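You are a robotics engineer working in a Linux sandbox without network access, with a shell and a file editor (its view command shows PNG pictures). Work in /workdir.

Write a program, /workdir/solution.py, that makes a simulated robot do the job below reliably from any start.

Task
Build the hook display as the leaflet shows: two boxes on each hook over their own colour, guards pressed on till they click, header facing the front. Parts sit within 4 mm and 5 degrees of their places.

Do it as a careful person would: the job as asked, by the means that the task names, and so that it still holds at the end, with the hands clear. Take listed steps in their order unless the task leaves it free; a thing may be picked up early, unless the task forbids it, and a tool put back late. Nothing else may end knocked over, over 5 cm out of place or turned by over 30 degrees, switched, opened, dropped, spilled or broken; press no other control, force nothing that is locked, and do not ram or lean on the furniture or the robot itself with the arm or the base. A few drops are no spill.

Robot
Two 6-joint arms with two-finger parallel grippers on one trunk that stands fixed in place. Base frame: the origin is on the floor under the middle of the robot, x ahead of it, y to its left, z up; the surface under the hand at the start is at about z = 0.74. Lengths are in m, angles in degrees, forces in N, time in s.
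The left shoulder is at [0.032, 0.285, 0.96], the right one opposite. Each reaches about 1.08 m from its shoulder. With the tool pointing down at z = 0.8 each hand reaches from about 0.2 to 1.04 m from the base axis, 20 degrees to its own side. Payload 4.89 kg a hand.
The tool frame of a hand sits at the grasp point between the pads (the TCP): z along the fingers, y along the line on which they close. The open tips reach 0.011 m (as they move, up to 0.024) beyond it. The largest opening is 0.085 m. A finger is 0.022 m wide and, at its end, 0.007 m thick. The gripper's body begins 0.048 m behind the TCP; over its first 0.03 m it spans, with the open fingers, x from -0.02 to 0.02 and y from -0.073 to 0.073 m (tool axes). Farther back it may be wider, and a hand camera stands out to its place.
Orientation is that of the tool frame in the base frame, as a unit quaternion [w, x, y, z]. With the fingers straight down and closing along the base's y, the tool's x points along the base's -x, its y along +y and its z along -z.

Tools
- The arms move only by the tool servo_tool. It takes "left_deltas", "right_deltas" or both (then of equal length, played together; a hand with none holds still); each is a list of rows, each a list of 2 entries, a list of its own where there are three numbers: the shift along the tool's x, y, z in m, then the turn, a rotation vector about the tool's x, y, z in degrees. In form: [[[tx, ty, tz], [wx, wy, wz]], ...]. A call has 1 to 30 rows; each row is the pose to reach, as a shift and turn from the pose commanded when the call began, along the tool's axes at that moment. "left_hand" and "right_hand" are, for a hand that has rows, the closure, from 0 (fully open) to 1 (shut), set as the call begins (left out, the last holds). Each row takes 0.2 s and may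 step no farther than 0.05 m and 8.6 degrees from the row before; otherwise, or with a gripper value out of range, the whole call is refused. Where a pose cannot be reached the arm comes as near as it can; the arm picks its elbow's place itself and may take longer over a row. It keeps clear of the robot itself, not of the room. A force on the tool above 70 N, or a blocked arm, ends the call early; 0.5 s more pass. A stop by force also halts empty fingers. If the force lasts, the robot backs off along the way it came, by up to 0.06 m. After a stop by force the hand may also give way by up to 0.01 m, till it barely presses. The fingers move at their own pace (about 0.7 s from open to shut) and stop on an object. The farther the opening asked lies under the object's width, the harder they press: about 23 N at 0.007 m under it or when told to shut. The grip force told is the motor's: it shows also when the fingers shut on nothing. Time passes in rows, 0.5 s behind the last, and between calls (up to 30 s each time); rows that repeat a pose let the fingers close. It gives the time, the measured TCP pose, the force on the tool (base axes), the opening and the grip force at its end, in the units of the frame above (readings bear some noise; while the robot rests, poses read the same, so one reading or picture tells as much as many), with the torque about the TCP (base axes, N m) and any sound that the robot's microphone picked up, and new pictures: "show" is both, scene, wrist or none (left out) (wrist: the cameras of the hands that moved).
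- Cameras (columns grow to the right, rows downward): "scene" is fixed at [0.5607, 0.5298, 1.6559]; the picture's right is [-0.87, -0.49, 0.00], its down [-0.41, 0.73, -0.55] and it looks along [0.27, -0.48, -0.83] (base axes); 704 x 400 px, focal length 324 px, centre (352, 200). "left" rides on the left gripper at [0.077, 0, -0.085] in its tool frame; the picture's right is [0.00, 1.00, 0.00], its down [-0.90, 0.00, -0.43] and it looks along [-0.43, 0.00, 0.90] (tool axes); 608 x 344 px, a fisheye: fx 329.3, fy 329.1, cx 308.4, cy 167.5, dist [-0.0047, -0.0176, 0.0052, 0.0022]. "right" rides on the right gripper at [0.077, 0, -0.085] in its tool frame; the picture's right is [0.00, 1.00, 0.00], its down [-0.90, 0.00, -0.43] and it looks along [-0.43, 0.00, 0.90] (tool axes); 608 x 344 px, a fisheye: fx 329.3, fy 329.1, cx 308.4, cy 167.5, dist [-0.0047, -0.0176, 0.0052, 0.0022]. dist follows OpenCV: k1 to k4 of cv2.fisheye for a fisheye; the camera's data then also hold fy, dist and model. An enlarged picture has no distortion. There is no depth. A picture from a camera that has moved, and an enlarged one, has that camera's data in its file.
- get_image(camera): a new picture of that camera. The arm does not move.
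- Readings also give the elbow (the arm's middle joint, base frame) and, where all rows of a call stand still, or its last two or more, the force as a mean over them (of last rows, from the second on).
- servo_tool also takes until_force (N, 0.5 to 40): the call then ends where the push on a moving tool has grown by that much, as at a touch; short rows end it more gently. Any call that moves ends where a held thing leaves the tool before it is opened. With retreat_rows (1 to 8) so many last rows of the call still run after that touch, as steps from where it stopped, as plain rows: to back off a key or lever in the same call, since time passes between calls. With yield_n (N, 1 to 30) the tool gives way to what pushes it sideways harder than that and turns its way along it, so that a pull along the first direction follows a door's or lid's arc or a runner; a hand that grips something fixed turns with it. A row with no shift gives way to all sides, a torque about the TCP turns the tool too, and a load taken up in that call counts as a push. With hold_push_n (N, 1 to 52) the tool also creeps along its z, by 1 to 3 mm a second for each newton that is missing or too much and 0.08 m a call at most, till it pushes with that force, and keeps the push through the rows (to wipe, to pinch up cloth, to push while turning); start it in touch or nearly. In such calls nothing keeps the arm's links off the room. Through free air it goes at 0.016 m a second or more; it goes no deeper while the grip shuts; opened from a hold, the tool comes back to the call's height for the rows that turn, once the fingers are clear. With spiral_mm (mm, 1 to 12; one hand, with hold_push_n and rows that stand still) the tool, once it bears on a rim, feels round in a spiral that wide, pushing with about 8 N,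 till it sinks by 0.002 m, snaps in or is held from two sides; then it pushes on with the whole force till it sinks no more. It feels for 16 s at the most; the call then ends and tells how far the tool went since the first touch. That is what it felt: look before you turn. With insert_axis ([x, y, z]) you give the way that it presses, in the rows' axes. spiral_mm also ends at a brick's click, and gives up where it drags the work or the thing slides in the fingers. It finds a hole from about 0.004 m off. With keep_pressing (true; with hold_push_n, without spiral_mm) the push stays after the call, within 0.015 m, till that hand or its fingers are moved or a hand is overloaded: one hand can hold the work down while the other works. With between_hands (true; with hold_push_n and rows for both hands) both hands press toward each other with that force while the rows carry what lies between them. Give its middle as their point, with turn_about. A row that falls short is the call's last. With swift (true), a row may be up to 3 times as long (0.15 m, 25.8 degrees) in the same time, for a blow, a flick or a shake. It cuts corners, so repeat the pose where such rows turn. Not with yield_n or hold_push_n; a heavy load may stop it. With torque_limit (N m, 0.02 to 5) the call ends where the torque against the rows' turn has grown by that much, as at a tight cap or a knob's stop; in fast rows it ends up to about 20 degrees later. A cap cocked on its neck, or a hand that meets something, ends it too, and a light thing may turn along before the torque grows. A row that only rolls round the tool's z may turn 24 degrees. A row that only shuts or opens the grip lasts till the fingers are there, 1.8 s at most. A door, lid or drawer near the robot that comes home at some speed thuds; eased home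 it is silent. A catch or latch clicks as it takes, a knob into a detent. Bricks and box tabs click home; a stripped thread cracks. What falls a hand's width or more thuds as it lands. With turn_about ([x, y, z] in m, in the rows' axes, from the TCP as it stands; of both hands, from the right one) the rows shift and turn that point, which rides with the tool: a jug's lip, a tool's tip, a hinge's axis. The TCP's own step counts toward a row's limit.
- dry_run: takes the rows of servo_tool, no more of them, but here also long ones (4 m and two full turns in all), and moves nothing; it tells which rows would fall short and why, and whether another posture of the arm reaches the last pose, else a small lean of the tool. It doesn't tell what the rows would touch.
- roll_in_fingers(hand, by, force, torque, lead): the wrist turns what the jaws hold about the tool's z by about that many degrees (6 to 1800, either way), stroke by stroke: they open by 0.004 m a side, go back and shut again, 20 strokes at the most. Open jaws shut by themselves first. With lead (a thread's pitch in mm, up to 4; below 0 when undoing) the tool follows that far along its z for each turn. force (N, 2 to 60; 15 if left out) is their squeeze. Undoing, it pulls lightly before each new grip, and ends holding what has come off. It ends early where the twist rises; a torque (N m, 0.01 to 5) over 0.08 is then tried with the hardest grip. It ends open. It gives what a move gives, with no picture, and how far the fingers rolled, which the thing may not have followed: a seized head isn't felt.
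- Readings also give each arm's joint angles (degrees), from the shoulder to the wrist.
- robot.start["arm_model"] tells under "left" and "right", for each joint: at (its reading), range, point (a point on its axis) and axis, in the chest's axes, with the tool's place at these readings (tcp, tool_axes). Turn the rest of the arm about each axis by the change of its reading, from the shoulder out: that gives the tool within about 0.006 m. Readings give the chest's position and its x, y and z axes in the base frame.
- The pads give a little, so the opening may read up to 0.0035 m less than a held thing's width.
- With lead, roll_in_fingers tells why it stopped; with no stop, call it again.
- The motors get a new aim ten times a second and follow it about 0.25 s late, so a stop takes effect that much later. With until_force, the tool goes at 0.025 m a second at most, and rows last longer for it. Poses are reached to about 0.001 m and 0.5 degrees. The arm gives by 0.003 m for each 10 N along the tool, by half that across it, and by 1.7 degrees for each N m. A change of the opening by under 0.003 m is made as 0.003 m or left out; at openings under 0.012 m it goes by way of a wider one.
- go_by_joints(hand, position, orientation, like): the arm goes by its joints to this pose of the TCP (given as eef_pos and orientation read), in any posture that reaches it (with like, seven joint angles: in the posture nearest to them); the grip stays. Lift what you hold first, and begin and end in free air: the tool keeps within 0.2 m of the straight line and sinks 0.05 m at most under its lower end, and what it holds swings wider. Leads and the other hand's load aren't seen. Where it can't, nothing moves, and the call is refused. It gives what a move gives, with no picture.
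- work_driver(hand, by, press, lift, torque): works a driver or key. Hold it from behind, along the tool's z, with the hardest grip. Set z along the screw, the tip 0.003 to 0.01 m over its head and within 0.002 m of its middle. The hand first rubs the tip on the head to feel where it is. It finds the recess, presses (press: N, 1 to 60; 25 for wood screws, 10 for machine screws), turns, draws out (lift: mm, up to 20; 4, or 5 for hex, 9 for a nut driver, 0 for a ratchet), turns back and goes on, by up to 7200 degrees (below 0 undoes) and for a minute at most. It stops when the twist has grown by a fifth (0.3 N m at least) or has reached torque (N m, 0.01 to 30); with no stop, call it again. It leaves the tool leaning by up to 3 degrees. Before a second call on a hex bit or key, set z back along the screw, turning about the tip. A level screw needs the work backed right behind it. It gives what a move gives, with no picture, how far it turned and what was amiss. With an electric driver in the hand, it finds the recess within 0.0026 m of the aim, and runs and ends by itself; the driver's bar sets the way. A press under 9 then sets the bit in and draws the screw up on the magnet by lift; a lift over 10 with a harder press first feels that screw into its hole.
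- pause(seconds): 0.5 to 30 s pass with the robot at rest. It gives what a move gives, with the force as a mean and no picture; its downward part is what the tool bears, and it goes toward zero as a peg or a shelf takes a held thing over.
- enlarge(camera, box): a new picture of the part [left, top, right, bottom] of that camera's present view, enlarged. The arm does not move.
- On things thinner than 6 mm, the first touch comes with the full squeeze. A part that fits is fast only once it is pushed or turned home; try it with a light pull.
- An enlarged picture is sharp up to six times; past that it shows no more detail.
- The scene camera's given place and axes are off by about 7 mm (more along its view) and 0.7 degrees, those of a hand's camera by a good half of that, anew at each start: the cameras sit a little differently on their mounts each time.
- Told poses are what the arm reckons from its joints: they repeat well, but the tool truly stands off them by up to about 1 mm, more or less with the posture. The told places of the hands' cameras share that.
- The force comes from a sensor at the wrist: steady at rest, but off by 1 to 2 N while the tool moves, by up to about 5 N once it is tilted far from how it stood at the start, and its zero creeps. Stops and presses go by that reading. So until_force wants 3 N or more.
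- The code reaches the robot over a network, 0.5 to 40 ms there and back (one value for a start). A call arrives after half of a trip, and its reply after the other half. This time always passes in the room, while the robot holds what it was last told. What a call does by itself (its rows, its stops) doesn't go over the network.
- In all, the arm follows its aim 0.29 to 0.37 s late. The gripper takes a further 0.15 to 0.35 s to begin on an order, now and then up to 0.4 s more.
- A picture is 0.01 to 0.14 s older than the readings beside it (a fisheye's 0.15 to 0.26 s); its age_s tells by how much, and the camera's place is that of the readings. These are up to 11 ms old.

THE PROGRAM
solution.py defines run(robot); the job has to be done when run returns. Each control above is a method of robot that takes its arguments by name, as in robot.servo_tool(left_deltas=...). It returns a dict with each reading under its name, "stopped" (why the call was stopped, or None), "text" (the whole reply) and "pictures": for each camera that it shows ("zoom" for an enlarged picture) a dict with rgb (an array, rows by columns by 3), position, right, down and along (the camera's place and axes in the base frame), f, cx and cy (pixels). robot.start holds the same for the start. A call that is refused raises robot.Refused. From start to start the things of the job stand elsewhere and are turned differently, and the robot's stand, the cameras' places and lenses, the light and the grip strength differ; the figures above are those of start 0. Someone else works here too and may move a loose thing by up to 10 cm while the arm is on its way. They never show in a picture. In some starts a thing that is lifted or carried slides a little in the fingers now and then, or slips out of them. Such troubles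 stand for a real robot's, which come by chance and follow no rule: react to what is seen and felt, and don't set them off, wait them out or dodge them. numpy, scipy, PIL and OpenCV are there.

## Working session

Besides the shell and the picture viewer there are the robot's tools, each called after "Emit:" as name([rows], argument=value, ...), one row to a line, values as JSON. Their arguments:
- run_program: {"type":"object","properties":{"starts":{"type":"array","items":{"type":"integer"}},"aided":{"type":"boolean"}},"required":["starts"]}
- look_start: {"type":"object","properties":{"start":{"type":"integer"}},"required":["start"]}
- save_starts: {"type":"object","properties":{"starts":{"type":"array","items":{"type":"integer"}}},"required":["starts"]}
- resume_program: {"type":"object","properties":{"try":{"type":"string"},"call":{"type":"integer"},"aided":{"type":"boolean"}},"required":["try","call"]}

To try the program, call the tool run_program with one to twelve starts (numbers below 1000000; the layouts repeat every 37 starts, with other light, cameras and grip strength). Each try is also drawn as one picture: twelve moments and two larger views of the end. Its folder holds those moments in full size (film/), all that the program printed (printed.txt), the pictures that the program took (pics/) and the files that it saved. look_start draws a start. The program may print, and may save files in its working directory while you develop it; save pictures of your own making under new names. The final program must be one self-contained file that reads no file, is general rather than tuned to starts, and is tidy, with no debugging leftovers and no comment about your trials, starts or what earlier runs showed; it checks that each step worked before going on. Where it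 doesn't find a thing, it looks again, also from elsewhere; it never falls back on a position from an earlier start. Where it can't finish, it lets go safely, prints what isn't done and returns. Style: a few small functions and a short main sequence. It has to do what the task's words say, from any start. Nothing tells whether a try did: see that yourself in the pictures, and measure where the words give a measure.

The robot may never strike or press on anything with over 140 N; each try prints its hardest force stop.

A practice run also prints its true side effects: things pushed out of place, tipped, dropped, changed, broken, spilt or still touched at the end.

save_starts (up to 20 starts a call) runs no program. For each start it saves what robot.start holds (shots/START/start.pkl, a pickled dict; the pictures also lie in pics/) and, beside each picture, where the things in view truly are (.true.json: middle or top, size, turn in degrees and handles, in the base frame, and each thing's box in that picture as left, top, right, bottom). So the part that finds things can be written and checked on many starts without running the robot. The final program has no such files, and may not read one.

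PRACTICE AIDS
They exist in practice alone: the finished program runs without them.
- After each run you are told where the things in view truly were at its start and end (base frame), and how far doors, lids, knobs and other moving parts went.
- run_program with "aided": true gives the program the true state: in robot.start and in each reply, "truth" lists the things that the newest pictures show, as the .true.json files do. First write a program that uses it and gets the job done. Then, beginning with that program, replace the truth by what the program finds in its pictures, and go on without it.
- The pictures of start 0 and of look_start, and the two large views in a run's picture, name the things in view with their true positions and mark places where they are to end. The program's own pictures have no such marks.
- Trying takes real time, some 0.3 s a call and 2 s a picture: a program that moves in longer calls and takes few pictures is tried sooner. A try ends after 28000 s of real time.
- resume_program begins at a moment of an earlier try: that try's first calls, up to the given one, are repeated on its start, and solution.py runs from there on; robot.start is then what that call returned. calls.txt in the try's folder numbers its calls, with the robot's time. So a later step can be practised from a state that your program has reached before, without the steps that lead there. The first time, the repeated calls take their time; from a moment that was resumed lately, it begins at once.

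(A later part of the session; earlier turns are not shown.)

```bash
cd /workdir && sed -n 520,1100p solution.py
```

```text
        self.distances = {}

    def camera(self, mount_error=None):
        error = self.arm.mount_error if mount_error is None else mount_error
        return self.told @ pose(error[:3], error[3:])

    def project(self, points, mount_error=None):
        """Pixel positions of points, and the size of a pixel at each of them."""
        local = apply(inv(self.camera(mount_error)), points)
        scale = np.maximum(local[..., 2], 0.01) / self.f
        return local[..., :2] / scale[..., None] + self.middle, scale

    def sees(self, points, cuboids):
        """Which points are in the picture and hidden neither by the robot nor by the cuboids."""
        pixels, _ = self.project(points)
        seen = np.all((pixels > 3) & (pixels < self.size - 4), axis=1)
        seen[seen] = ~behind(self.camera()[:3, 3], points[seen], np.concatenate([self.robot_body, cuboids])).any(0)
        return seen

    def mask(self, colour):
        return cv2.inRange(self.hsv, *np.array(COLOURS[colour], float).T).astype(np.float32) / 255

    def edge_distances(self, colour):
        """For each direction, every pixel's distance to the nearest such edge beside that colour."""
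        if colour not in self.distances:
            near = cv2.dilate(cv2.medianBlur(self.mask(colour), 3), np.ones((5, 5))) > 0
            maps = []
            for k in range(DIRECTIONS):
                aligned = np.abs((self.edge_direction - k + DIRECTIONS / 2) % DIRECTIONS - DIRECTIONS / 2) < 1.2
                maps.append(cv2.distanceTransform((~(self.edges & near & aligned)).astype(np.uint8), cv2.DIST_L2, 3))
            self.distances[colour] = np.minimum(maps, 255).astype(np.uint8)
        return self.distances[colour]


def visible_samples(kind, place, view, others):
    """The edge samples of a part that this view shows."""
    eye = apply(inv(place), view.camera()[:3, 3])
    samples = np.flatnonzero(kind.showing(eye, slice(None)))
    own = behind(eye, kind.points[samples], kind.cuboids) & (np.arange(len(kind.cuboids))[:, None] != kind.part[samples])
    samples = samples[~own.any(0)]
    return samples[view.sees(apply(place, kind.points[samples]), others)]


def likeness(kind, places, sights, width):
    """For each candidate pose, the share of the part's edges that the pictures show, to within width."""
    hits, total = np.zeros(len(places)), np.zeros(len(places))
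    for view, samples in sights:
        local = (inv(view.camera()) @ places).astype(np.float32)
        points = apply(local, kind.points[samples].astype(np.float32))
        tangents = kind.tangents[samples].astype(np.float32) @ local[:, :3, :3].swapaxes(1, 2)
        depth = np.maximum(points[..., 2], 0.01)
        x, y = points[..., 0] / depth, points[..., 1] / depth
        angle = np.arctan2(tangents[..., 1] - y * tangents[..., 2], tangents[..., 0] - x * tangents[..., 2])
        u, v = (np.rint(c * view.f + m).astype(int) for c, m in zip((x, y), view.middle))
        shown = kind.showing(inv(local)[:, :3, 3], samples) & (u >= 0) & (u < view.size[0]) & (v >= 0) & (v < view.size[1])
        direction = np.rint(angle * (DIRECTIONS / np.pi)).astype(int) % DIRECTIONS
        distance = view.edge_distances(kind.colour)[direction, v * shown, u * shown]
        hits += (shown * np.maximum(0, 1 - (distance / (width * view.f / depth + 1.5)) ** 2)).sum(1)
        total += shown.sum(1)
    return hits / (total + 3)


def nudged(place, steps, frame):
    """The pose after small shifts along the axes of a frame and turns about them."""
    return frame @ pose(steps[..., :3], steps[..., 3:]) @ inv(frame) @ place


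def freedom(x=0.0, y=0.0, z=0.0, about_x=0.0, about_y=0.0, about_z=0.0):
    """How far a pose may be off, in millimetres and degrees."""
    return np.concatenate([np.array([x, y, z]) * MM, np.radians([about_x, about_y, about_z])]) + 1e-6


def search(kind, place, views, others, spread, frame, tries=300):
    """The step from this pose that fits the pictures best, by a shrinking random search."""
    rng = np.random.default_rng(1)
    mean, covariance = np.zeros(6), np.diag(spread ** 2)
    for width in np.geomspace(max(1.5 * MM, 0.7 * spread[:3].max()), 0.8 * MM, 4):
        now = nudged(place, mean, frame)
        sights = [(view, visible_samples(kind, now, view, others)[:110]) for view in views]
        for _ in range(2):
            steps = np.vstack([mean, rng.multivariate_normal(mean, covariance, tries)])
            scores = likeness(kind, nudged(place, steps, frame), sights, width) - 0.004 * ((steps / spread) ** 2).sum(1)
            best = steps[np.argsort(-scores)[:tries // 15]]
            mean, covariance = best[:3].mean(0), 0.25 * covariance + 0.9 * np.cov(best.T)
    return mean


def matches(kind, place, view, others, reach):
    """Pairs the part's visible edge samples with the nearest strong edges across them in the picture."""
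    samples = visible_samples(kind, place, view, others)
    if len(samples) < 3:
        return None
    points = kind.points[samples]
    pixels, scale = view.project(apply(place, points))
    along = unit(view.project(apply(place, points + MM * kind.tangents[samples]))[0] - pixels)
    across = along[:, ::-1] * [1, -1]
    offsets = np.linspace(-1, 1, 25) * (reach / scale[:, None] + 2)
    line = pixels[:, None] + offsets[..., None] * across[:, None]
    slope = norm(sum(sample(view.lab, line + (0.7 * across + t * along)[:, None])
                     - sample(view.lab, line - (0.7 * across - t * along)[:, None]) for t in (-1, 0, 1)), axis=-1) / 4.2
    peaks = (slope[:, 1:-1] > slope[:, :-2]) & (slope[:, 1:-1] >= slope[:, 2:]) & (slope[:, 1:-1] > 2.5 * view.noise)
    rank = peaks * np.sqrt(slope[:, 1:-1]) * np.exp(-1.2 * np.linspace(-1, 1, 25)[1:-1] ** 2)
    rows = np.flatnonzero(peaks.any(1))
    best = rank[rows].argmax(1) + 1
    left, top, right = (slope[rows, best + k] for k in (-1, 0, 1))
    offset = offsets[rows, best] + (offsets[rows, 1] - offsets[rows, 0]) * (right - left) / (2 * (2 * top - left - right))
    weight = across[rows] / np.hypot(0.6, 0.25 * MM / scale[rows, None])
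    return view, points[rows], pixels[rows] + offset[:, None] * across[rows], weight


def misfit(pairs, place, mount_error=None):
    """Robust residuals of matched edge samples."""
    view, points, pixels, weight = pairs
    error = ((view.project(apply(place, points), mount_error)[0] - pixels) * weight).sum(1)
    return 0.5 * np.sign(error) * np.sqrt(np.log1p(error ** 2))


def refine(kind, place, views, others, spread, frame, step=0.0):
    """Fits a pose to the edges with sub-pixel precision, starting with a step that makes it nearly right."""
    step = step / spread
    for reach in (1.6 * MM, 0.9 * MM):
        now = nudged(place, step * spread, frame)
        found = [pairs for view in views if (pairs := matches(kind, now, view, others, reach))]
        step = least_squares(lambda s: np.concatenate(
            [s] + [misfit(pairs, nudged(place, s * spread, frame)) for pairs in found]), step, max_nfev=12).x
    return nudged(place, step * spread, frame)


def quality(kind, place, views, others):
    """The share of the part's visible edges that are found just where they should be."""
    sights = [(view, visible_samples(kind, place, view, others)) for view in views]
    return likeness(kind, place[None], sights, 0.8 * MM)[0]


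def fit(kind, place, views, others, spread, frame=None):
    """The best pose near this one and its quality. The spread is about the part's centre, or in the given frame."""
    frame = pose(apply(place, kind.centre)) if frame is None else frame
    place = refine(kind, place, views, others, spread, frame, search(kind, place, views, others, spread, frame))
    return place, quality(kind, place, views, others)


def calibrate(arms, foot, views, others):
    """Fits the foot's pose and how each hand's camera sits on its mount to pictures of the foot."""
    spread = np.concatenate([freedom(30, 30, about_z=10)] + [freedom(4, 4, 6, 0.4, 0.4, 0.4)] * len(arms))
    start, found = foot.pose, []

    def unpack(values):
        steps = (values * spread).reshape(-1, 6)
        return nudged(start, steps[0], start), dict(zip(arms, steps[1:]))

    def residuals(values):
        place, errors = unpack(values)
        return np.concatenate([values] + [misfit(pairs, place, errors[pairs[0].arm]) for pairs in found])

    for view in views:
        seen, score = fit(FOOT, start, [view], others, freedom(7, 7, 6, 0.5, 0.5, 1))
        if score > 0.4:
            found.append(matches(FOOT, seen, view, others, MM))
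    values = least_squares(residuals, np.concatenate([np.zeros(6)] + [arm.mount_error for arm in arms]) / spread).x
    foot.pose, errors = unpack(values)
    for arm in arms:
        arm.mount_error = errors[arm]


ON_TABLE = freedom(5, 5, about_z=7)
ASKEW = freedom(5, 5, 5, 9, 9, 9)


def promising(kind, spots, views, others):
    """The spots that show the part's colour, or edges if it has none, in most of the views that see them."""
    def signs(view):
        if kind.colour == 'any':
            return cv2.dilate(view.edges.astype(np.float32), np.ones((29, 29)))
        return cv2.dilate(cv2.medianBlur(view.mask(kind.colour), 3), np.ones((9, 9)))

    hits = np.array([sample(signs(view), view.project(spots)[0][None])[0] > 0.5 for view in views])
    chosen = np.flatnonzero(hits.any(0))
    seen = np.array([view.sees(spots[chosen], others) for view in views])
    return chosen[(hits[:, chosen] & seen).sum(0) > 0.6 * seen.sum(0) + 0.3]


def guesses(kind, spots, views, others, postures, yaws):
    """Poses on the spots that roughly fit the pictures, the best first and no two alike."""
    found = []
    for posture in postures:
        chosen = spots[promising(kind, spots + apply(posture, kind.centre), views, others)]
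        upright = abs(posture[2, 2]) > 0.99
        turns = turn(Z, [yaw for yaw in yaws if not upright or yaw < 360 / len(kind.twins)]) @ posture
        for cell in np.unique(chosen[:, :2] // 0.08, axis=0):
            near = chosen[np.all(chosen[:, :2] // 0.08 == cell, axis=1)]
            centres = near + apply(posture, kind.centre)
            sights = [(view, np.arange(min(150, len(kind.points)))) for view in views
                      if view.sees(centres, others).mean() > 0.4]
            places = (pose(near)[:, None] @ turns).reshape(-1, 4, 4)
            scores = likeness(kind, places, sights, 5 * MM) * len(sights) / (len(sights) + 0.2)
            found += [(scores[i], places[i]) for i in np.argsort(-scores)[:40]]
    best = []
    for _, place in sorted(found, key=lambda item: -item[0]):
        if len(best) < 12 and not any(alike(kind, place, other, 0.02, 25) for other in best):
            best.append(place)
    return best


def alike(kind, A, B, distance, angle):
    """Whether two poses of a part are within a distance and an angle of each other, allowing for its symmetry."""
    if norm(apply(A, kind.centre) - apply(B, kind.centre)) > distance:
        return False
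    return np.degrees(norm(rotvec_of(inv(A) @ B @ kind.twins), axis=1).min()) < angle + 180 / 24 * (len(kind.twins) > 2)


def find(kind, spots, views, others, count=1, postures=None, yaws=range(0, 360, 12), spreads=(ON_TABLE,)):
    """Up to count things of a kind that lie on the spots, the surest first. Each further spread has to fit better."""
    rough = guesses(kind, spots, views, others, postures or kind.postures, yaws)
    fitted = [(place, score - 0.1 * rank) for rank, spread in enumerate(spreads) for guess in rough[:3 + 3 * count]
              for place, score in [fit(kind, guess, views, others, spread)]]
    found = []
    for place, score in sorted(fitted, key=lambda item: -item[1]):
        if len(found) < count and score > kind.least and clearance(place @ kind.cuboids, others) > -5 * MM:
            found.append(Thing(kind, place))
            others = np.concatenate([others, place @ kind.cuboids])
    return found


def dark_dots(view):
    """The pixels of small dark spots on a pale, colourless ground."""
    light = view.lab[..., 0]
    depth = np.minimum(*(cv2.morphologyEx(light, cv2.MORPH_BLACKHAT, np.ones(shape)) for shape in ((1, 11), (11, 1))))
    peaks = (depth == cv2.dilate(depth, np.ones((7, 7)))) & (depth > 4) & (light + depth > 50) & (view.hsv[..., 1] < 0.25)
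    return np.argwhere(peaks)[:, ::-1].astype(float)


def lattice(dots, tree, seed):
    """The cells and the pixels of the dots that form a regular grid with the seed."""
    steps = dots[tree.query(seed, 5)[1][1:]] - seed
    across = steps[np.argmax(steps @ [steps[0, 1], -steps[0, 0]] / norm(steps, axis=1) ** 2)]
    mapping = np.array([[*steps[0], 0], [*across, 0], [*seed, 1]]).T
    for radius in (1, 2, 3, 5, 8):
        cells = np.array(list(itertools.product(np.arange(-radius, radius + 1.0), repeat=2)))
        misses, nearest = tree.query(cv2.perspectiveTransform(cells[None], mapping)[0])
        hit = misses < 1 + 0.15 * norm(steps[0])
        if len(set(nearest[hit])) < 8 * radius or (mapping := cv2.findHomography(cells[hit], dots[nearest[hit]])[0]) is None:
            return [], []
    return cells[hit], dots[nearest[hit]]


def panel_by_holes(view):
    """The pose of the panel that best accounts for a grid of holes in the picture, or None.

    Seen at a slant, one of the grid's two steps may really be a diagonal.
    """
    dots = dark_dots(view)
    tree = KDTree(dots)
    grids = [lattice(dots, tree, seed) for seed in dots[::3] if len(dots) > 50]
    cells, pixels = max(grids, key=lambda grid: len(grid[0]), default=([], []))
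    if not len(cells):
        return None
    places = []
    for a, b in ((0, 0), (1, 0), (-1, 0), (0, 1), (0, -1)):
        points = cells @ [[1, a, 0], [b, 1, 0]] * 18.2 * MM
        _, rotvec, position = cv2.solvePnP(points, (pixels - view.middle) / view.f, np.eye(3), None, flags=cv2.SOLVEPNP_IPPE)
        for angle in range(0, 360, 90):
            places += list(view.camera() @ pose(position.ravel(), rotvec.ravel()) @ turn(Z, angle) @ inv(PEG_HOLES[:, 0]))
    return places[np.argmax(likeness(PANEL, np.array(places), [(view, np.arange(len(PANEL.points)))], 2 * MM))]


def spots_in(frame, x0, x1, y0, y1, step=6):
    """A grid of points on the table, with limits in millimetres from a frame."""
    x, y = np.meshgrid(np.arange(x0, x1, step), np.arange(y0, y1, step))
    return apply(frame, np.stack([x.ravel(), y.ravel(), np.zeros(x.size)], 1) * MM)



# ---------------------------------------------------------------- the workplace

NOTHING = np.zeros((0, 4, 4))
ARM_MARGIN = 0.012
UNSEEN = np.array([block(500, 1500, -1500, 1500, 600, 945), block(1050, 1500, -400, 600, 600, 1060)])
TABLE_AND_WALL = [block(-200, 500, -600, 600, -60, -8), block(500, 700, -1400, 1200, -60, 900)]
SIDE_BENCH_AND_SHELVES = [block(-1200, 500, -1400, -590, -700, 15), block(-1200, 0, -1400, -760, 0, 330),
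                          block(-900, 500, 850, 1200, -700, 900)]
ROOM = np.array(TABLE_AND_WALL + SIDE_BENCH_AND_SHELVES)
LEAFLET_STAND = block(-8, 25, -230, 230, -10, 320)
< truncated lines 283-288 >
    return sight @ pose(-distance * Z) @ turn(Y, -10) @ turn(Z, 90)


class World:
    """The two arms, and the things on the table as far as they are known."""

    def __init__(self, robot):
        self.robot = robot
        self.arms = [Arm(robot, name) for name in ('left', 'right')]
        self.arms[0].other, self.arms[1].other = self.arms[::-1]
        self.things, self.lost = [], []
        self.failures, self.dice = collections.Counter(), np.random.default_rng(0)
        self.far_directions = itertools.cycle([((10, 22), (58, 31), (-25, 35)), ((-60, 30), (100, 30), (25, 46))])
        self.close_directions = itertools.cycle([((10, 22), (70, 46)), ((-40, 34), (110, 34)), ((30, 58), (160, 22))])
        self.furniture = UNSEEN
        self.table = pose([0.85, -0.1, TABLE])

    def all(self, kind):
        return [thing for thing in self.things if thing.kind is kind]

    def solids(self, *left_out):
        return np.concatenate([NOTHING] + [thing.cuboids() for thing in self.things if thing not in left_out])

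    def obstacles(self, *left_out):
        return np.concatenate([self.furniture, self.solids(*left_out)])

    def ground(self, points):
        """The height of the table below each of the points, or of the foot's or a stand's plate where that covers it."""
        plates = np.array([thing.cuboids()[0] for thing in self.things if thing.kind in (FOOT, HOLDER, REST)])
        over = np.abs(apply(inv(plates), points)[..., :2]).max(-1) < 1
        return TABLE + (over * 2 * plates[:, 2, 2, None]).max(0)

    def in_the_way(self, arm):
        """The other arm, with a margin round it."""
        return widened(arm.other.body(), ARM_MARGIN)

    def route(self, arm, goal):
        load = arm.grasp @ arm.held.kind.cuboids if arm.held else None
        obstacles = np.concatenate([self.obstacles(arm.held), self.in_the_way(arm)])
        return arm.route(arm.aim, goal, arm.gap, obstacles, load)

    def set_gap(self, arm, gap):
        """Opens or shuts empty fingers, provided that they have room for it where they are."""
        rooms = (arm.room(arm.aim, g, self.obstacles(), reserve=0) for g in np.linspace(gap, arm.gap, 3, endpoint=False))
        if abs(arm.gap - gap) > 2 * MM and min(rooms) > 4 * MM:
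            arm.set_gap(gap)

    def move(self, arm, goal, onward=()):
        """Takes an arm to a pose, after parking the other arm if that blocks the way there or onward."""
        if arm.joints(arm.aim) is None:
            self.edge_out(arm)
        clear = arm.room_along([goal, *onward], WIDEST, self.in_the_way(arm)) > -0.002
        way = clear and self.route(arm, goal)
        if not way and not arm.other.held:
            self.park(arm.other)
            way = self.route(arm, goal)
        if not way:
            raise Trouble(f'the {arm.name} arm has no free way')
        arm.go(way)

    def edge_out(self, arm):
        """Feels a little way out of a place where the arm is hemmed in or stretched to its limit."""
        back = shift(z=20) @ arm.aim @ shift(z=-25)
        arm.follow([between(arm.aim, arm.home, 0.1) if arm.joints(back, 4) is None else back], step=0.005, until_force=8)

    def park(self, arm):
        """Takes an empty hand home."""
        for _ in range(4):
            if way := self.route(arm, arm.home):
                return arm.go(way)
            self.edge_out(arm)
        raise Trouble(f'the {arm.name} arm has no free way back')

    def picture(self, arm, points=None):
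        """A picture from where the arm stands, enlarged to the points if there are any."""
        centre, half = np.array([304, 130]), 240
        if points is not None:
            local = apply(inv(arm.tool @ arm.mount), points)
            radius = norm(local[:, :2], axis=1, keepdims=True) + 1e-9
            pixels = arm.lens['f'] * np.arctan2(radius, local[:, 2:]) * local[:, :2] / radius + [arm.lens['cx'], arm.lens['cy']]
            centre = np.clip((pixels.min(0) + pixels.max(0)) / 2, [150, 40], [458, 304])
            half = np.clip(np.abs(pixels - centre).max() + 20, 70, 240)
        box = np.clip([centre - [half, 40], centre + [half, 40]], 0, [608, 344]).astype(int)
        picture = self.robot.enlarge(camera=arm.name, box=box.ravel().tolist())['pictures']['zoom']
        return View(dict(picture, position=apply(arm.tool, CAMERA_PLACE)), arm, np.concatenate([a.body() for a in self.arms]))

    def aim_camera(self, arm, points, hiding, distance, inward, tilt, roll=0, keep_off=NOTHING):
        """Brings a camera to where it sees the points, as nearly as it can from the direction asked. Tells whether it could."""
        target = (points.min(0) + points.max(0)) / 2
        cameras = pose(target) @ viewpoint(distance, *VIEWPOINTS.T)
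        tools = cameras @ inv(arm.mount)
        hiding = np.concatenate([hiding, arm.other.body()])
        hidden = np.repeat([behind(T[:3, 3], points, hiding).any(0).mean() for T in cameras[::2]], 2)
        off = norm(cameras[:, :3, 3] - target - viewpoint(distance, -arm.side * inward, tilt, roll)[:3, 3], axis=1) / distance
        costs = off + 2 * hidden + 0.5 * (VIEWPOINTS[:, 2] != roll)
        obstacles = np.concatenate([self.obstacles(), self.in_the_way(arm), keep_off])
        self.set_gap(arm, 0)
        free = (T for T in tools[np.argsort(costs)] if arm.room(T, arm.gap, obstacles) > 0.018)
        for T in itertools.islice(free, 6):
            if way := self.route(arm, T):
                arm.go(way)
                self.set_gap(arm, 0)
                return True
        return False

    def look_round(self, points, distance, directions):
        """Pictures of the points from each hand in turn, as far as it gets there."""
        views = []
        for arm in self.arms[::-1]:
            self.park(arm.other)
            views += [self.picture(arm, points) for direction in directions
                      if self.aim_camera(arm, points, self.solids(), distance, *direction)]
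        return views

    def relocate(self, thing, place):
        """Notes a thing's new pose. What is built on the foot or the panel moves with it."""
        if thing.on_display and thing.kind in (FOOT, PANEL):
            for rider in self.things:
                if rider.on_display and rider is not thing and rider.kind is not FOOT:
                    rider.pose = place @ inv(thing.pose) @ rider.pose
        thing.pose = place

    def known_at(self, kind, place, *left_out):
        """Whether a thing of this kind is already known to be at this pose."""
        return any(alike(kind, place, other.pose, 0.016, 180) for other in self.all(kind) if other not in left_out)

    def refit(self, thing, views, spread, frame=None, least=None):
        """Fits a thing to the pictures, and tells whether it is there."""
        place, score = fit(thing.kind, thing.pose, views, self.solids(thing), spread, frame)
        there = score > (least or thing.kind.least) and not self.known_at(thing.kind, place, thing)
        if there:
            self.relocate(thing, place)
        return there

    def find_near(self, kind, seeds, views, spread, margin=0.0):
        """A new thing of this kind, at the pose near any of the seeds that fits the pictures best; or None."""
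        fitted = [fit(kind, seed, views, self.solids(), spread) for seed in seeds if not self.known_at(kind, seed)]
        new = [item for item in fitted if not self.known_at(kind, item[0])]
        place, score = max(new, key=lambda item: item[1], default=(None, 0))
        if score > kind.least + margin:
            self.things.append(Thing(kind, place))
            return self.things[-1]
        return None

    def forget(self, thing):
        self.things.remove(thing)
        self.lost.append(thing)

    def lacks(self, kind):
        """How many parts of a kind are not accounted for."""
        return STOCK[kind] - len(self.all(kind))

    def missing(self, view, *left_out):
        """The things on the table that are near the camera, should show plainly in its picture and do not."""
        gone = []
        for thing in self.things:
            if thing not in left_out and thing.kind.colour != 'any' and (thing.kind is FOOT or not thing.on_display):
                samples = visible_samples(thing.kind, thing.pose, view, self.solids(thing))
                plain = len(samples) > 0.25 * len(thing.kind.points) and norm(thing.centre() - view.told[:3, 3]) < 0.33
                if plain and likeness(thing.kind, thing.pose[None], [(view, samples)], 2.5 * MM)[0] < 0.3:
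                    gone.append(thing)
        return gone


# ---------------------------------------------------------------- taking stock

STOCK = {HOLDER: 1, REST: 1, PANEL: 1, HEADER: 1, **{kind: 2 for kind in BOXES.values()}, GUARD: 3, HOOK: 3}
SEATS = {PANEL: (HOLDER, [shift(z=6)] + [shift(0, 10 * end, 17) @ turn(X, 5 * end) for end in (1, -1)]),
         HOOK: (REST, [shift(11, y, 59) for y in np.linspace(-62.5, 62.5, 11)])}
IN_A_SEAT = freedom(2.5, 3, 1, 2, 2, 2)


def overviews(world):
    """Pictures of each half of the table, from well above anything that may stand on it."""
    views, directions = [], next(world.far_directions)
    for arm in world.arms:
        world.park(arm.other)
        half = apply(world.table, np.array([[0.03, 0.21 * arm.side, 0]]))
        views += [world.picture(arm) for direction in directions
                  if world.aim_camera(arm, half, NOTHING, 0.45, *direction, keep_off=UNSEEN[:1])]
    return views


def find_foot(world):
    """Looks for the foot, which gives the table's frame."""
    left, right = world.arms
    for arm, inward, tilt in ((right, 10, 25), (left, 25, 25), (right, 50, 35), (left, 60, 35)):
        world.park(arm.other)
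        world.aim_camera(arm, world.table[None, :3, 3], NOTHING, 0.45, inward, tilt)
        spots = spots_in(world.table, -170, 170, -250, 250, 8)
        for foot in find(FOOT, spots, [world.picture(arm)], NOTHING, yaws=range(-10, 11, 5)):
            world.table = pose(foot.pose[:3, 3])
            foot.on_display = True
            world.things.append(foot)
            return foot
    raise Trouble('the foot is not to be seen')


def find_furniture(world, views):
    """Notes what the arms have to keep clear of. If the leaflet does not show, that is the whole back of the table."""
    spots = spots_in(world.table, 160, 400, -300, 400, 8)
    found = find(LEAFLET, spots, views, world.solids(), postures=[turn(Y, 30)], yaws=(-6, 0, 6))
    stand = found[0].pose @ LEAFLET_STAND if found else world.table @ block(210, 500, -200, 450, 0, 290)
    world.furniture = np.concatenate([world.table @ ROOM, [stand]])


def find_in_seats(world, kind, views):
    """Looks for the panel in its holder, where one end may be riding up, or for hooks along their rest."""
    stand, seats = SEATS[kind]
    seeds = [holder.pose @ seat for holder in world.all(stand) for seat in seats]
    for _ in range(world.lacks(kind)):
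        world.find_near(kind, seeds, views, IN_A_SEAT)


def turn_print_forward(world, header, views):
    """Sets the header's frame so that its printed face is the front."""
    band = np.array([(0, y, z) for y in range(-95, 96, 3) for z in range(30, 49, 3)]) * MM
    evidence = 0.0
    for view in views:
        eye = apply(inv(header.pose), view.camera()[:3, 3])
        points = apply(header.pose, band + np.sign(eye[0]) * 2 * MM * X)
        points = points[view.sees(points, world.solids(header))]
        if len(points) > 0.3 * len(band) and abs(unit(eye)[0]) > 0.2:
            lightness = sample(view.lab, view.project(points)[0][None])[0, :, 0]
            pale = np.mean(lightness > np.percentile(lightness, 20) + 12)
            evidence -= eye[0] / norm(eye) * len(points) / len(band) * np.clip(pale - 0.1, -0.1, 0.1)
    if evidence < 0:
        header.pose = header.pose @ turn(Z, 180)


def find_parts(world, views, spots, spreads=(ON_TABLE,)):
    """Searches these spots of the table for whatever is lacking."""
    for kind in STOCK:
        if kind in SEATS:
            find_in_seats(world, kind, views)
        if kind is PANEL and world.lacks(kind):
            world.find_near(kind, [place for view in views if (place := panel_by_holes(view)) is not None], views, ASKEW, 0.1)
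        elif world.lacks(kind):
            raised = np.column_stack([spots[:, :2], world.ground(spots)])
            found = find(kind, raised, views, world.solids(), world.lacks(kind), spreads=spreads)
            world.things += found
            if kind is HEADER and found:
                turn_print_forward(world, found[0], views)


def label_colours(foot, views):
    """The colour of the label under each hook."""
    frame = np.concatenate([rectangle(25.5, 59.5) * [1, share, 1] for share in np.linspace(0, 1, 8)])

    def shown(colour, label):
        return sum(sample(view.mask(colour), view.project(apply(foot.pose @ label, frame))[0][None]).sum() for view in views)

    table = {(colour, i): shown(colour, label) for colour in BOXES for i, label in enumerate(LABELS)}
    return max(itertools.permutations(BOXES), key=lambda order: sum(table[colour, i] for i, colour in enumerate(order)))


def whole_table(world):
    return spots_in(world.table, -200, 330, -560, 560)


def survey(world):
    """Finds everything, calibrates the hands' cameras on the foot and reads its labels."""
    foot = find_foot(world)
    views = overviews(world)
    calibrate(world.arms, foot, views, NOTHING)
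    find_furniture(world, views)
    find_parts(world, views, whole_table(world))
    labels = apply(foot.pose, slab(-78, -20, -128, 128, 16, 17))
    close_ups = world.look_round(labels, 0.24, ((25, 35), (60, 35), (40, 15, 180)))
    calibrate(world.arms, foot, views + close_ups, world.solids(foot))
    for thing in world.things:
        if thing is not foot:
            world.refit(thing, views, freedom(2, 2, about_z=1.5))
    return foot, label_colours(foot, close_ups)


def check_things(world, views):
    """Follows the foot if it has moved, and forgets the loose things that are not where they were."""
    foot, display = world.all(FOOT)[0], [thing for thing in world.things if thing.on_display]
    if not world.refit(foot, views, ON_TABLE, least=0.7):
        spots = spots_in(foot.pose, -130, 130, -130, 130, 8)
        for found in find(FOOT, spots, views, world.solids(*display), yaws=range(-45, 46, 5)):
            world.relocate(foot, found.pose)
    for thing in [thing for thing in world.things if thing not in display]:
        if thing.doubtful or not world.refit(thing, views, ON_TABLE):
            world.forget(thing)


def search_near(world, thing, views):
    """Searches round the place where a thing seems to be or last was, with further pictures from nearby."""
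    below = pose([*thing.centre()[:2], TABLE])
    area = thing.outline() if thing in world.things else spots_in(below, -130, 131, -130, 131, 52)
    nearby = world.look_round(area, 0.3, next(world.close_directions))
```

```bash
cd /workdir && cat src/f_grips.py
```

```text
# ---------------------------------------------------------------- choosing grips

@dataclasses.dataclass(eq=False)
class Grip:
    """A way to hold a part: the tool's pose in the part's frame once it is held, and as it arrives to take it."""
    held: np.ndarray
    taken: np.ndarray
    width: float
    opening: float
    cover: float
    cost: float


Plan = collections.namedtuple('Plan', 'cost arm thing start grip take grasp twin')
HOVER, RETREAT = shift(z=-70), shift(z=-55)
SAFE = 0.7 * MM
EASY, HANDY, AWKWARD, RISKY = 4, 6, 10, 20
YAWS = (0, 180, 45, -45, 90, -90, 135, -135)


def grips(point, across, width, opening, depth, leans, aside=0, banks=(0,), skews=(0,), skew_axis=X, cost=0.0):
    """Tool poses in a part's frame that close on a point (millimetres), with the fingers closing along across.

    The tool leans from straight above by each of the leans, the first being the best, and the point lies depth ahead
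    of the TCP. A bank turns it round a rod. With a skew it arrives out of line, and the part turns into line as it closes.
    """
    found = []
    for (rank, lean), roll, bank, skew in itertools.product(enumerate(leans), (0, 180), banks, skews):
        frame = shift(*point) @ turn(Z, 90 * (across is X)) @ turn(X, bank)
        tool = turn(Y, -lean) @ POINT_DOWN @ shift(-aside, 0, -depth) @ turn(Z, roll)
        penalty = 0.15 * rank + abs(bank) / 40 + abs(skew) / 12 + 0.4 * (roll and across is Y)
        found.append(Grip(frame @ tool, frame @ turn(skew_axis, skew) @ tool, width * MM, (opening + abs(skew) // 2) * MM,
                          fingertip(width * MM) - depth * MM, cost + penalty))
    return found


def box_grips():
    """By the sides, the faces or the tab; and spare ones for a box that lies among other things."""
    yield from grips((-3, 0, 54), Y, 50, 68, 12, (35, 45, 25, 55, 65))
    yield from grips((-3, 0, 54), Y, 50, 60, 12, (35, 45, 25), cost=1)
    yield from grips((0, 0, 56), X, 22, 40, 12, (0, 25, -25, 50, -50, 70, -70), cost=2)
    yield from grips((0, 0, 83), Y, 44, 56, 16, (20, 30, 10, 40), cost=2.5)
    for z, side in itertools.product((54, 35, 16), (1, -1)):
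        yield from grips((-3 * side, 0, z), Y, 50, 60, 14, side * np.array([90, 70, 110, 130]), cost=5)
        yield from grips((0, -14 * side, z), X, 22, 34, 14, side * np.array([90, 50, 70, 110, 130]), cost=5)
    yield from grips((-3, 0, 54), Y, 50, 58, 14, (35, 50, 25, 65), skews=(12, -12, 22, -22), skew_axis=Z, cost=5)
    for side in (1, -1):
        yield from grips((0, -12 * side, 56), X, 22, 38, 14, side * np.array([50, 35, 65]),
                         skews=(18, -18, 34, -34), skew_axis=Z, cost=5)


def hook_grips():
    """By the rod; and by the saddle or the rod's end for a hook that lies on the table."""
    yield from grips((-34, 0, -31), Y, 5, 22, 14, (25, 40, 10, 55, 75), banks=range(-160, 181, 20))
    for side in (1, -1):
        yield from grips((0, -4 * side, -6), X, 13, 28, 17, side * np.array([45, 30, 60, 10, 80]), cost=2)
        yield from grips((0, -4 * side, -15), X, 13, 24, 17, side * np.array([135, 120, 150, 100]), cost=3)
    yield from grips((-5, 0, -32), Y, 20, 32, 16, (135, 160, 180, -160, -135), cost=4)
    for x in (-34, -65):
        yield from grips((x, 0, -31), Y, 5, 16, 18, (0, 20, -20, 40),
                         banks=(0, 75, -75, 90, -90, 105, -105, 135, -135, 180), cost=2)


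def guard_grips():
    """By the sides; and spare ones, by the sides or the ends, for a guard that lies close to something."""
    yield from grips((0, 0, 12), Y, 18, 40, 19, (-30, -45, -20, -60, -75))
    yield from grips((0, 0, 7), Y, 18, 34, 20, (-135, -150, -110), cost=2)
    for z in (15, 5):
        yield from grips((0, 0, z), Y, 18, 26, 20, (-60, -75, -90, -105, -120), cost=4)
    for aside in (0, 5, -5):
        yield from grips((0, 0, 10), Y, 20, 30, 20, (0,), aside, banks=(90,), cost=3)


def header_grips():
    """By the sign's faces; and by the rail for a header that lies flat."""
    for y in (0, 40, -40, 80, -80):
        yield from grips((0, y, 43), X, 4, 28, 12, (25, -25, 0, 45, -45, 62, -62),
                         skews=(0, 14, -14, 26, -26, 38, -38), cost=abs(y) / 80)
    for y, side in itertools.product((45, -45, 75, -75, 0), (1, -1)):
        yield from grips((9 * side, y, 9), X, 18, 32, 20.5, (20, -20), banks=(90 * side,), cost=3)
        for skew in (0, 6, -6, 13, -13):
            width, depth = 18 + abs(skew) / 6.5, 18.3 if abs(skew) < 10 else 15.5
            yield from grips((9 * side, y, 9), X, width, width + 14, depth, (0,), banks=(90 * side + skew,), skews=(skew,),
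                             cost=3 + abs(skew) / 12)


def panel_grips():
    """By the sides of a tab; the second kind is for a panel that lies flat."""
    for y in (-38, 38):
        yield from grips((3, y, 165), Y, 26, 44, 13.5, (45, 55, 35, 65, 75), aside=12.2)
    for y in (-38, 38):
        yield from grips((-3, y, 165), Y, 26, 40, 15, (90, 80), aside=13, cost=3)


GRIPS = {PANEL: list(panel_grips()), HOOK: list(hook_grips()), GUARD: list(guard_grips()), HEADER: list(header_grips()),
         **dict.fromkeys(BOXES.values(), list(box_grips()))}
BACKSTOPS = {kind: [grip for point in points
                    for grip in grips(point, Y, 0, 0, 11, (12, 20, 28, 36), 12.3, (0, 15, -15, 30, -30))]
             for kind, points in ((HOOK, [(6.5, 0, 0)]), (PANEL, [(3, 38, 179), (3, -38, 179)]))}


def tightness(room):
    return (4 * MM / room) ** 2


def alternatives(kind):
    """The turns after which a part is just as before. The header's two faces differ."""
    return kind.twins[:1] if kind is HEADER else kind.twins


def takes(world, arm, thing, grip, obstacles):
    """The ways in which an arm can come to hold a thing by a grip, as (cost, tool pose, grip as it turns out).

    Where the fingers would scrape the ground, they hold the thing that much higher up.
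    """
    found = []
    for twin in alternatives(thing.kind):
        T = thing.pose @ twin @ grip.taken
        if T[2, 2] > -0.2 or arm.joints(T) is None:
            continue
        fingers = corners(T @ np.concatenate([hand_cuboids(gap)[:12] for gap in (grip.width, grip.opening)]))
        rise = max(0, (world.ground(fingers) + 1.5 * MM - fingers[:, 2]).max())
        change = pose(rise * T[2, :3])
        if -change[2, 3] > max(0, grip.cover - 3 * MM) or norm(change[:2, 3]) > 6 * MM:
            continue
        T = T @ change
        room = min(arm.room_along([T, T @ HOVER], grip.opening, obstacles), arm.room(T, grip.width, obstacles))
        if room > SAFE and clearance(T @ hand_cuboids(grip.opening), thing.cuboids()) > 0:
            stretch = max(0, 30 - np.degrees(arm.joints(T)[2])) / 6
            actual = dataclasses.replace(grip, held=grip.held @ change) if rise else grip
            found.append((tightness(room) + 100 * rise + stretch, T, actual))
    return found


def deliveries(arm, kind, grip, way, obstacles):
    """The ways in which an arm can take a part along these poses and let go, as (cost, twin, last tool pose)."""
    found = []
    for twin in alternatives(kind):
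        tools = [T @ twin @ grip.held for T in way[::-1]]
        last = tools[0]
        if last[2, 2] < 0.1 and (room := arm.room_along([last, last @ RETREAT], letting_go(grip), obstacles)) > SAFE:
            room = min(room, arm.room_along(tools, grip.width, obstacles))
            if room > SAFE:
                found.append((tightness(room), twin, last))
    return found


def letting_go(grip):
    return grip.width + 11 * MM


def choices(world, kind):
    """Every grip on a kind of part with either arm, the best first."""
    return list(itertools.product(sorted(GRIPS[kind], key=lambda grip: grip.cost), world.arms))


def best_plan(world, things, way, among=None, holder=NOTHING):
    """The best way to pick up one of the things and take it along these poses, or None.

    Things near the display go first, since it hems them in as it grows.
    """
    best, kind = None, things[0].kind
    round_the_place = world.obstacles(*things[:len(things) == 1])
    ends = functools.cache(lambda arm, grip: deliveries(arm, kind, grip, way, round_the_place))
    distances = [norm(thing.centre()[:2] - way[-1][:2, 3]) for thing in things]
    for grip, arm in choices(world, kind) if among is None else among:
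        if best and best.cost < grip.cost + 0.8:
            break
        for thing, distance in zip(things, distances) if ends(arm, grip) else ():
            for cost, T, actual in takes(world, arm, thing, grip, np.concatenate([world.obstacles(thing), holder])):
                for more, twin, end in ends(arm, actual):
                    turning, reaching_across = np.abs(arm.joints(T) - arm.joints(end)).sum(), abs(T[1, 3] - arm.base[1])
                    total = grip.cost + cost + more + 0.3 * turning + 2 * reaching_across + 6 * (distance - min(distances))
                    total += 2 * max(0, world.failures[arm, grip] - 1)
                    if not best or total < best.cost:
                        best = Plan(total, arm, thing, thing.pose, grip, T, inv(actual.held), twin)
    return best


def ranked_spots(world, thing):
    """Places on the table, those first that leave room for a thing and the hand within easy reach."""
    spots = spots_in(world.table, -110, 160, -480, 420, 30)
    reach = norm(thing.kind.hull.max_bound - thing.kind.centre) + 0.06
    obstacles = world.solids(thing)
    room = np.array([clearance(pose(spot)[None] @ block(-1, 1, -1, 1, 0, 200), obstacles, reach) for spot in spots])
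    return spots[np.argsort(-20 * room + norm(spots - thing.centre(), axis=1) + 3 * np.maximum(0, spots[:, 0] - 0.82))]


def free_spots(world, thing):
    """The best few places to set a thing down, well apart."""
    chosen = []
    for spot in ranked_spots(world, thing):
        if len(chosen) < 4 and all(norm(spot - other) > 0.12 for other in chosen):
            chosen.append(spot)
    return chosen


def lowering(place):
    return [shift(z=25) @ place, place]


def resting_places(world, thing):
    """Poses in which a thing could be set down on the table."""
    for spot, posture, yaw in itertools.product(free_spots(world, thing), thing.kind.postures, YAWS):
        place = pose(spot) @ turn(Z, yaw) @ posture
        if clearance(place @ thing.kind.cuboids, world.solids(thing)) > 0.012:
            yield place


def usable_choices(world, thing, way):
    """The grips and arms that can lift a thing as it lies, and those that can take it along these poses."""
    obstacles, every = world.obstacles(thing), choices(world, thing.kind)
    return ([(grip, arm) for grip, arm in every if takes(world, arm, thing, grip, obstacles)],
            [(grip, arm) for grip, arm in every if deliveries(arm, thing.kind, grip, way, obstacles)])


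def plan_from(world, thing, place, *arguments):
    """The best plan for a thing if it stood at this pose."""
    now, thing.pose = thing.pose, place
    plan = best_plan(world, [thing], *arguments)
    thing.pose = now
    return plan


def turned_over(thing, place):
    """Whether a thing would have another side up at this pose."""
    return norm((place @ alternatives(thing.kind))[:, 2, :3] - thing.pose[2, :3], axis=1).min() > 0.3


def staging(world, thing, way):
    """A plan to set a thing down so that it can be taken anew, and where; or None. If no one move helps, any change will do."""
    lifting, delivering = usable_choices(world, thing, way)
    options = []
    for place in resting_places(world, thing):
        if plan := best_plan(world, [thing], lowering(place), lifting):
            onward = plan_from(world, thing, place, way, delivering)
            any_change = RISKY + world.dice.random() - turned_over(thing, place)
            options.append((min(onward.cost, any_change) if onward else any_change, plan, place))
            if options[-1][0] < AWKWARD:
                break
    return min(options, key=lambda option: option[0])[1:] if options else None


def easy_to_grip(world, thing, obstacles):
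    return any(grip.cost + cost < HANDY for grip, arm in choices(world, thing.kind) if grip.cost < HANDY
               for cost, _, _ in takes(world, arm, thing, grip, obstacles))


def clearing(world, thing, obstacles):
    """A plan to move a thing, the same way up, to where these obstacles leave an easy grip on it, and where; or None."""
    lifting = [(grip, arm) for grip, arm in choices(world, thing.kind) if takes(world, arm, thing, grip, world.obstacles(thing))]
    for place in resting_places(world, thing):
        if not turned_over(thing, place) and easy_to_grip(world, Thing(thing.kind, place), obstacles):
            plan = best_plan(world, [thing], lowering(place), lifting)
            if plan and plan.cost < RISKY:
                return plan, place
    return None


def handover(world, thing, way):
    """A plan to hold a thing up, where, and a plan for the other hand to take it from there along these poses; or None."""
    lifting, delivering = usable_choices(world, thing, way)
    beside_the_foot = [apply(world.table, np.array([0, y, 0.02])) for y in (0.26, -0.26)]
    spots = sorted(free_spots(world, thing) + beside_the_foot, key=lambda spot: abs(spot[1]))
    for height, spot, tilt, yaw in itertools.product((0.1, 0.2), spots, (45, -45, 20, -20), YAWS):
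        place = pose(spot + height * Z) @ turn(Z, yaw) @ turn(Y, tilt)
        roomy = clearance(place @ thing.kind.cuboids, world.obstacles(thing)) > 0.02
        if roomy and (first := best_plan(world, [thing], [place], lifting)):
            holder = widened(first.arm.shape(place @ inv(first.grasp), WIDEST), 2 * ARM_MARGIN)
            other_hand = [(grip, arm) for grip, arm in delivering if arm is not first.arm]
            second = plan_from(world, thing, place, way, other_hand, holder)
            if second and second.cost < AWKWARD:
                return first, place, second
    return None


def top_points(thing):
    """The middle of a thing's highest face, and points near that face's edges and corners."""
    cuboid = max(thing.cuboids(), key=lambda cuboid: cuboid[2, 3] + np.abs(cuboid[2, :3]).sum())
    half = norm(cuboid[:3, :3], axis=0)
    up = np.argmax(np.abs(cuboid[2, :3]) / half)
    local = np.array(list(itertools.product((-1, 0, 1), repeat=3))) * np.maximum(0, 1 - 0.016 / half)
    local[:, up] = np.sign(cuboid[2, up])
    return apply(cuboid, np.unique(local, axis=0))


def dragging(world, thing):
    """An arm, a pose in which its fingertips bear on a thing, and a shift that drags the thing into the open; or None."""
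    obstacles, points = world.obstacles(thing), top_points(thing)
    tools = [turn(Z, yaw) @ turn(Y, -lean) @ POINT_DOWN @ shift(8 * (lean > 0), 0, -24) @ turn(Z, roll)
             for lean, yaw, roll in itertools.product(range(0, 61, 15), range(-90, 91, 30), (0, 180))]
    touches = [(point, arm, T) for point in points for T in pose(point) @ tools for arm in world.arms
               if arm.room_along([T, shift(z=12) @ T, shift(z=12) @ T @ RETREAT], 0, obstacles) > 3 * MM]
    touches.sort(key=lambda touch: touch[2][2, 2] + 0.1 * world.dice.random())
    for brushing, spot in itertools.product((0, 0.012), ranked_spots(world, thing)):
        pull = (spot - thing.centre()) * [1, 1, 0]
        swept = pose(np.linspace(0.2 * pull, pull, 12) + 3 * MM * Z)[:, None] @ thing.cuboids()
        if norm(pull) > 0.05 and clearance(swept.reshape(-1, 4, 4), obstacles) > -brushing:
            for point, arm, T in touches:
                leading = (point - thing.centre()) @ unit(pull) > -0.01
                if leading and arm.room_along([T, pose(pull) @ T, pose(pull + 0.03 * Z) @ T], 0, obstacles) > 3 * MM:
                    return arm, T, pull
    return None
```

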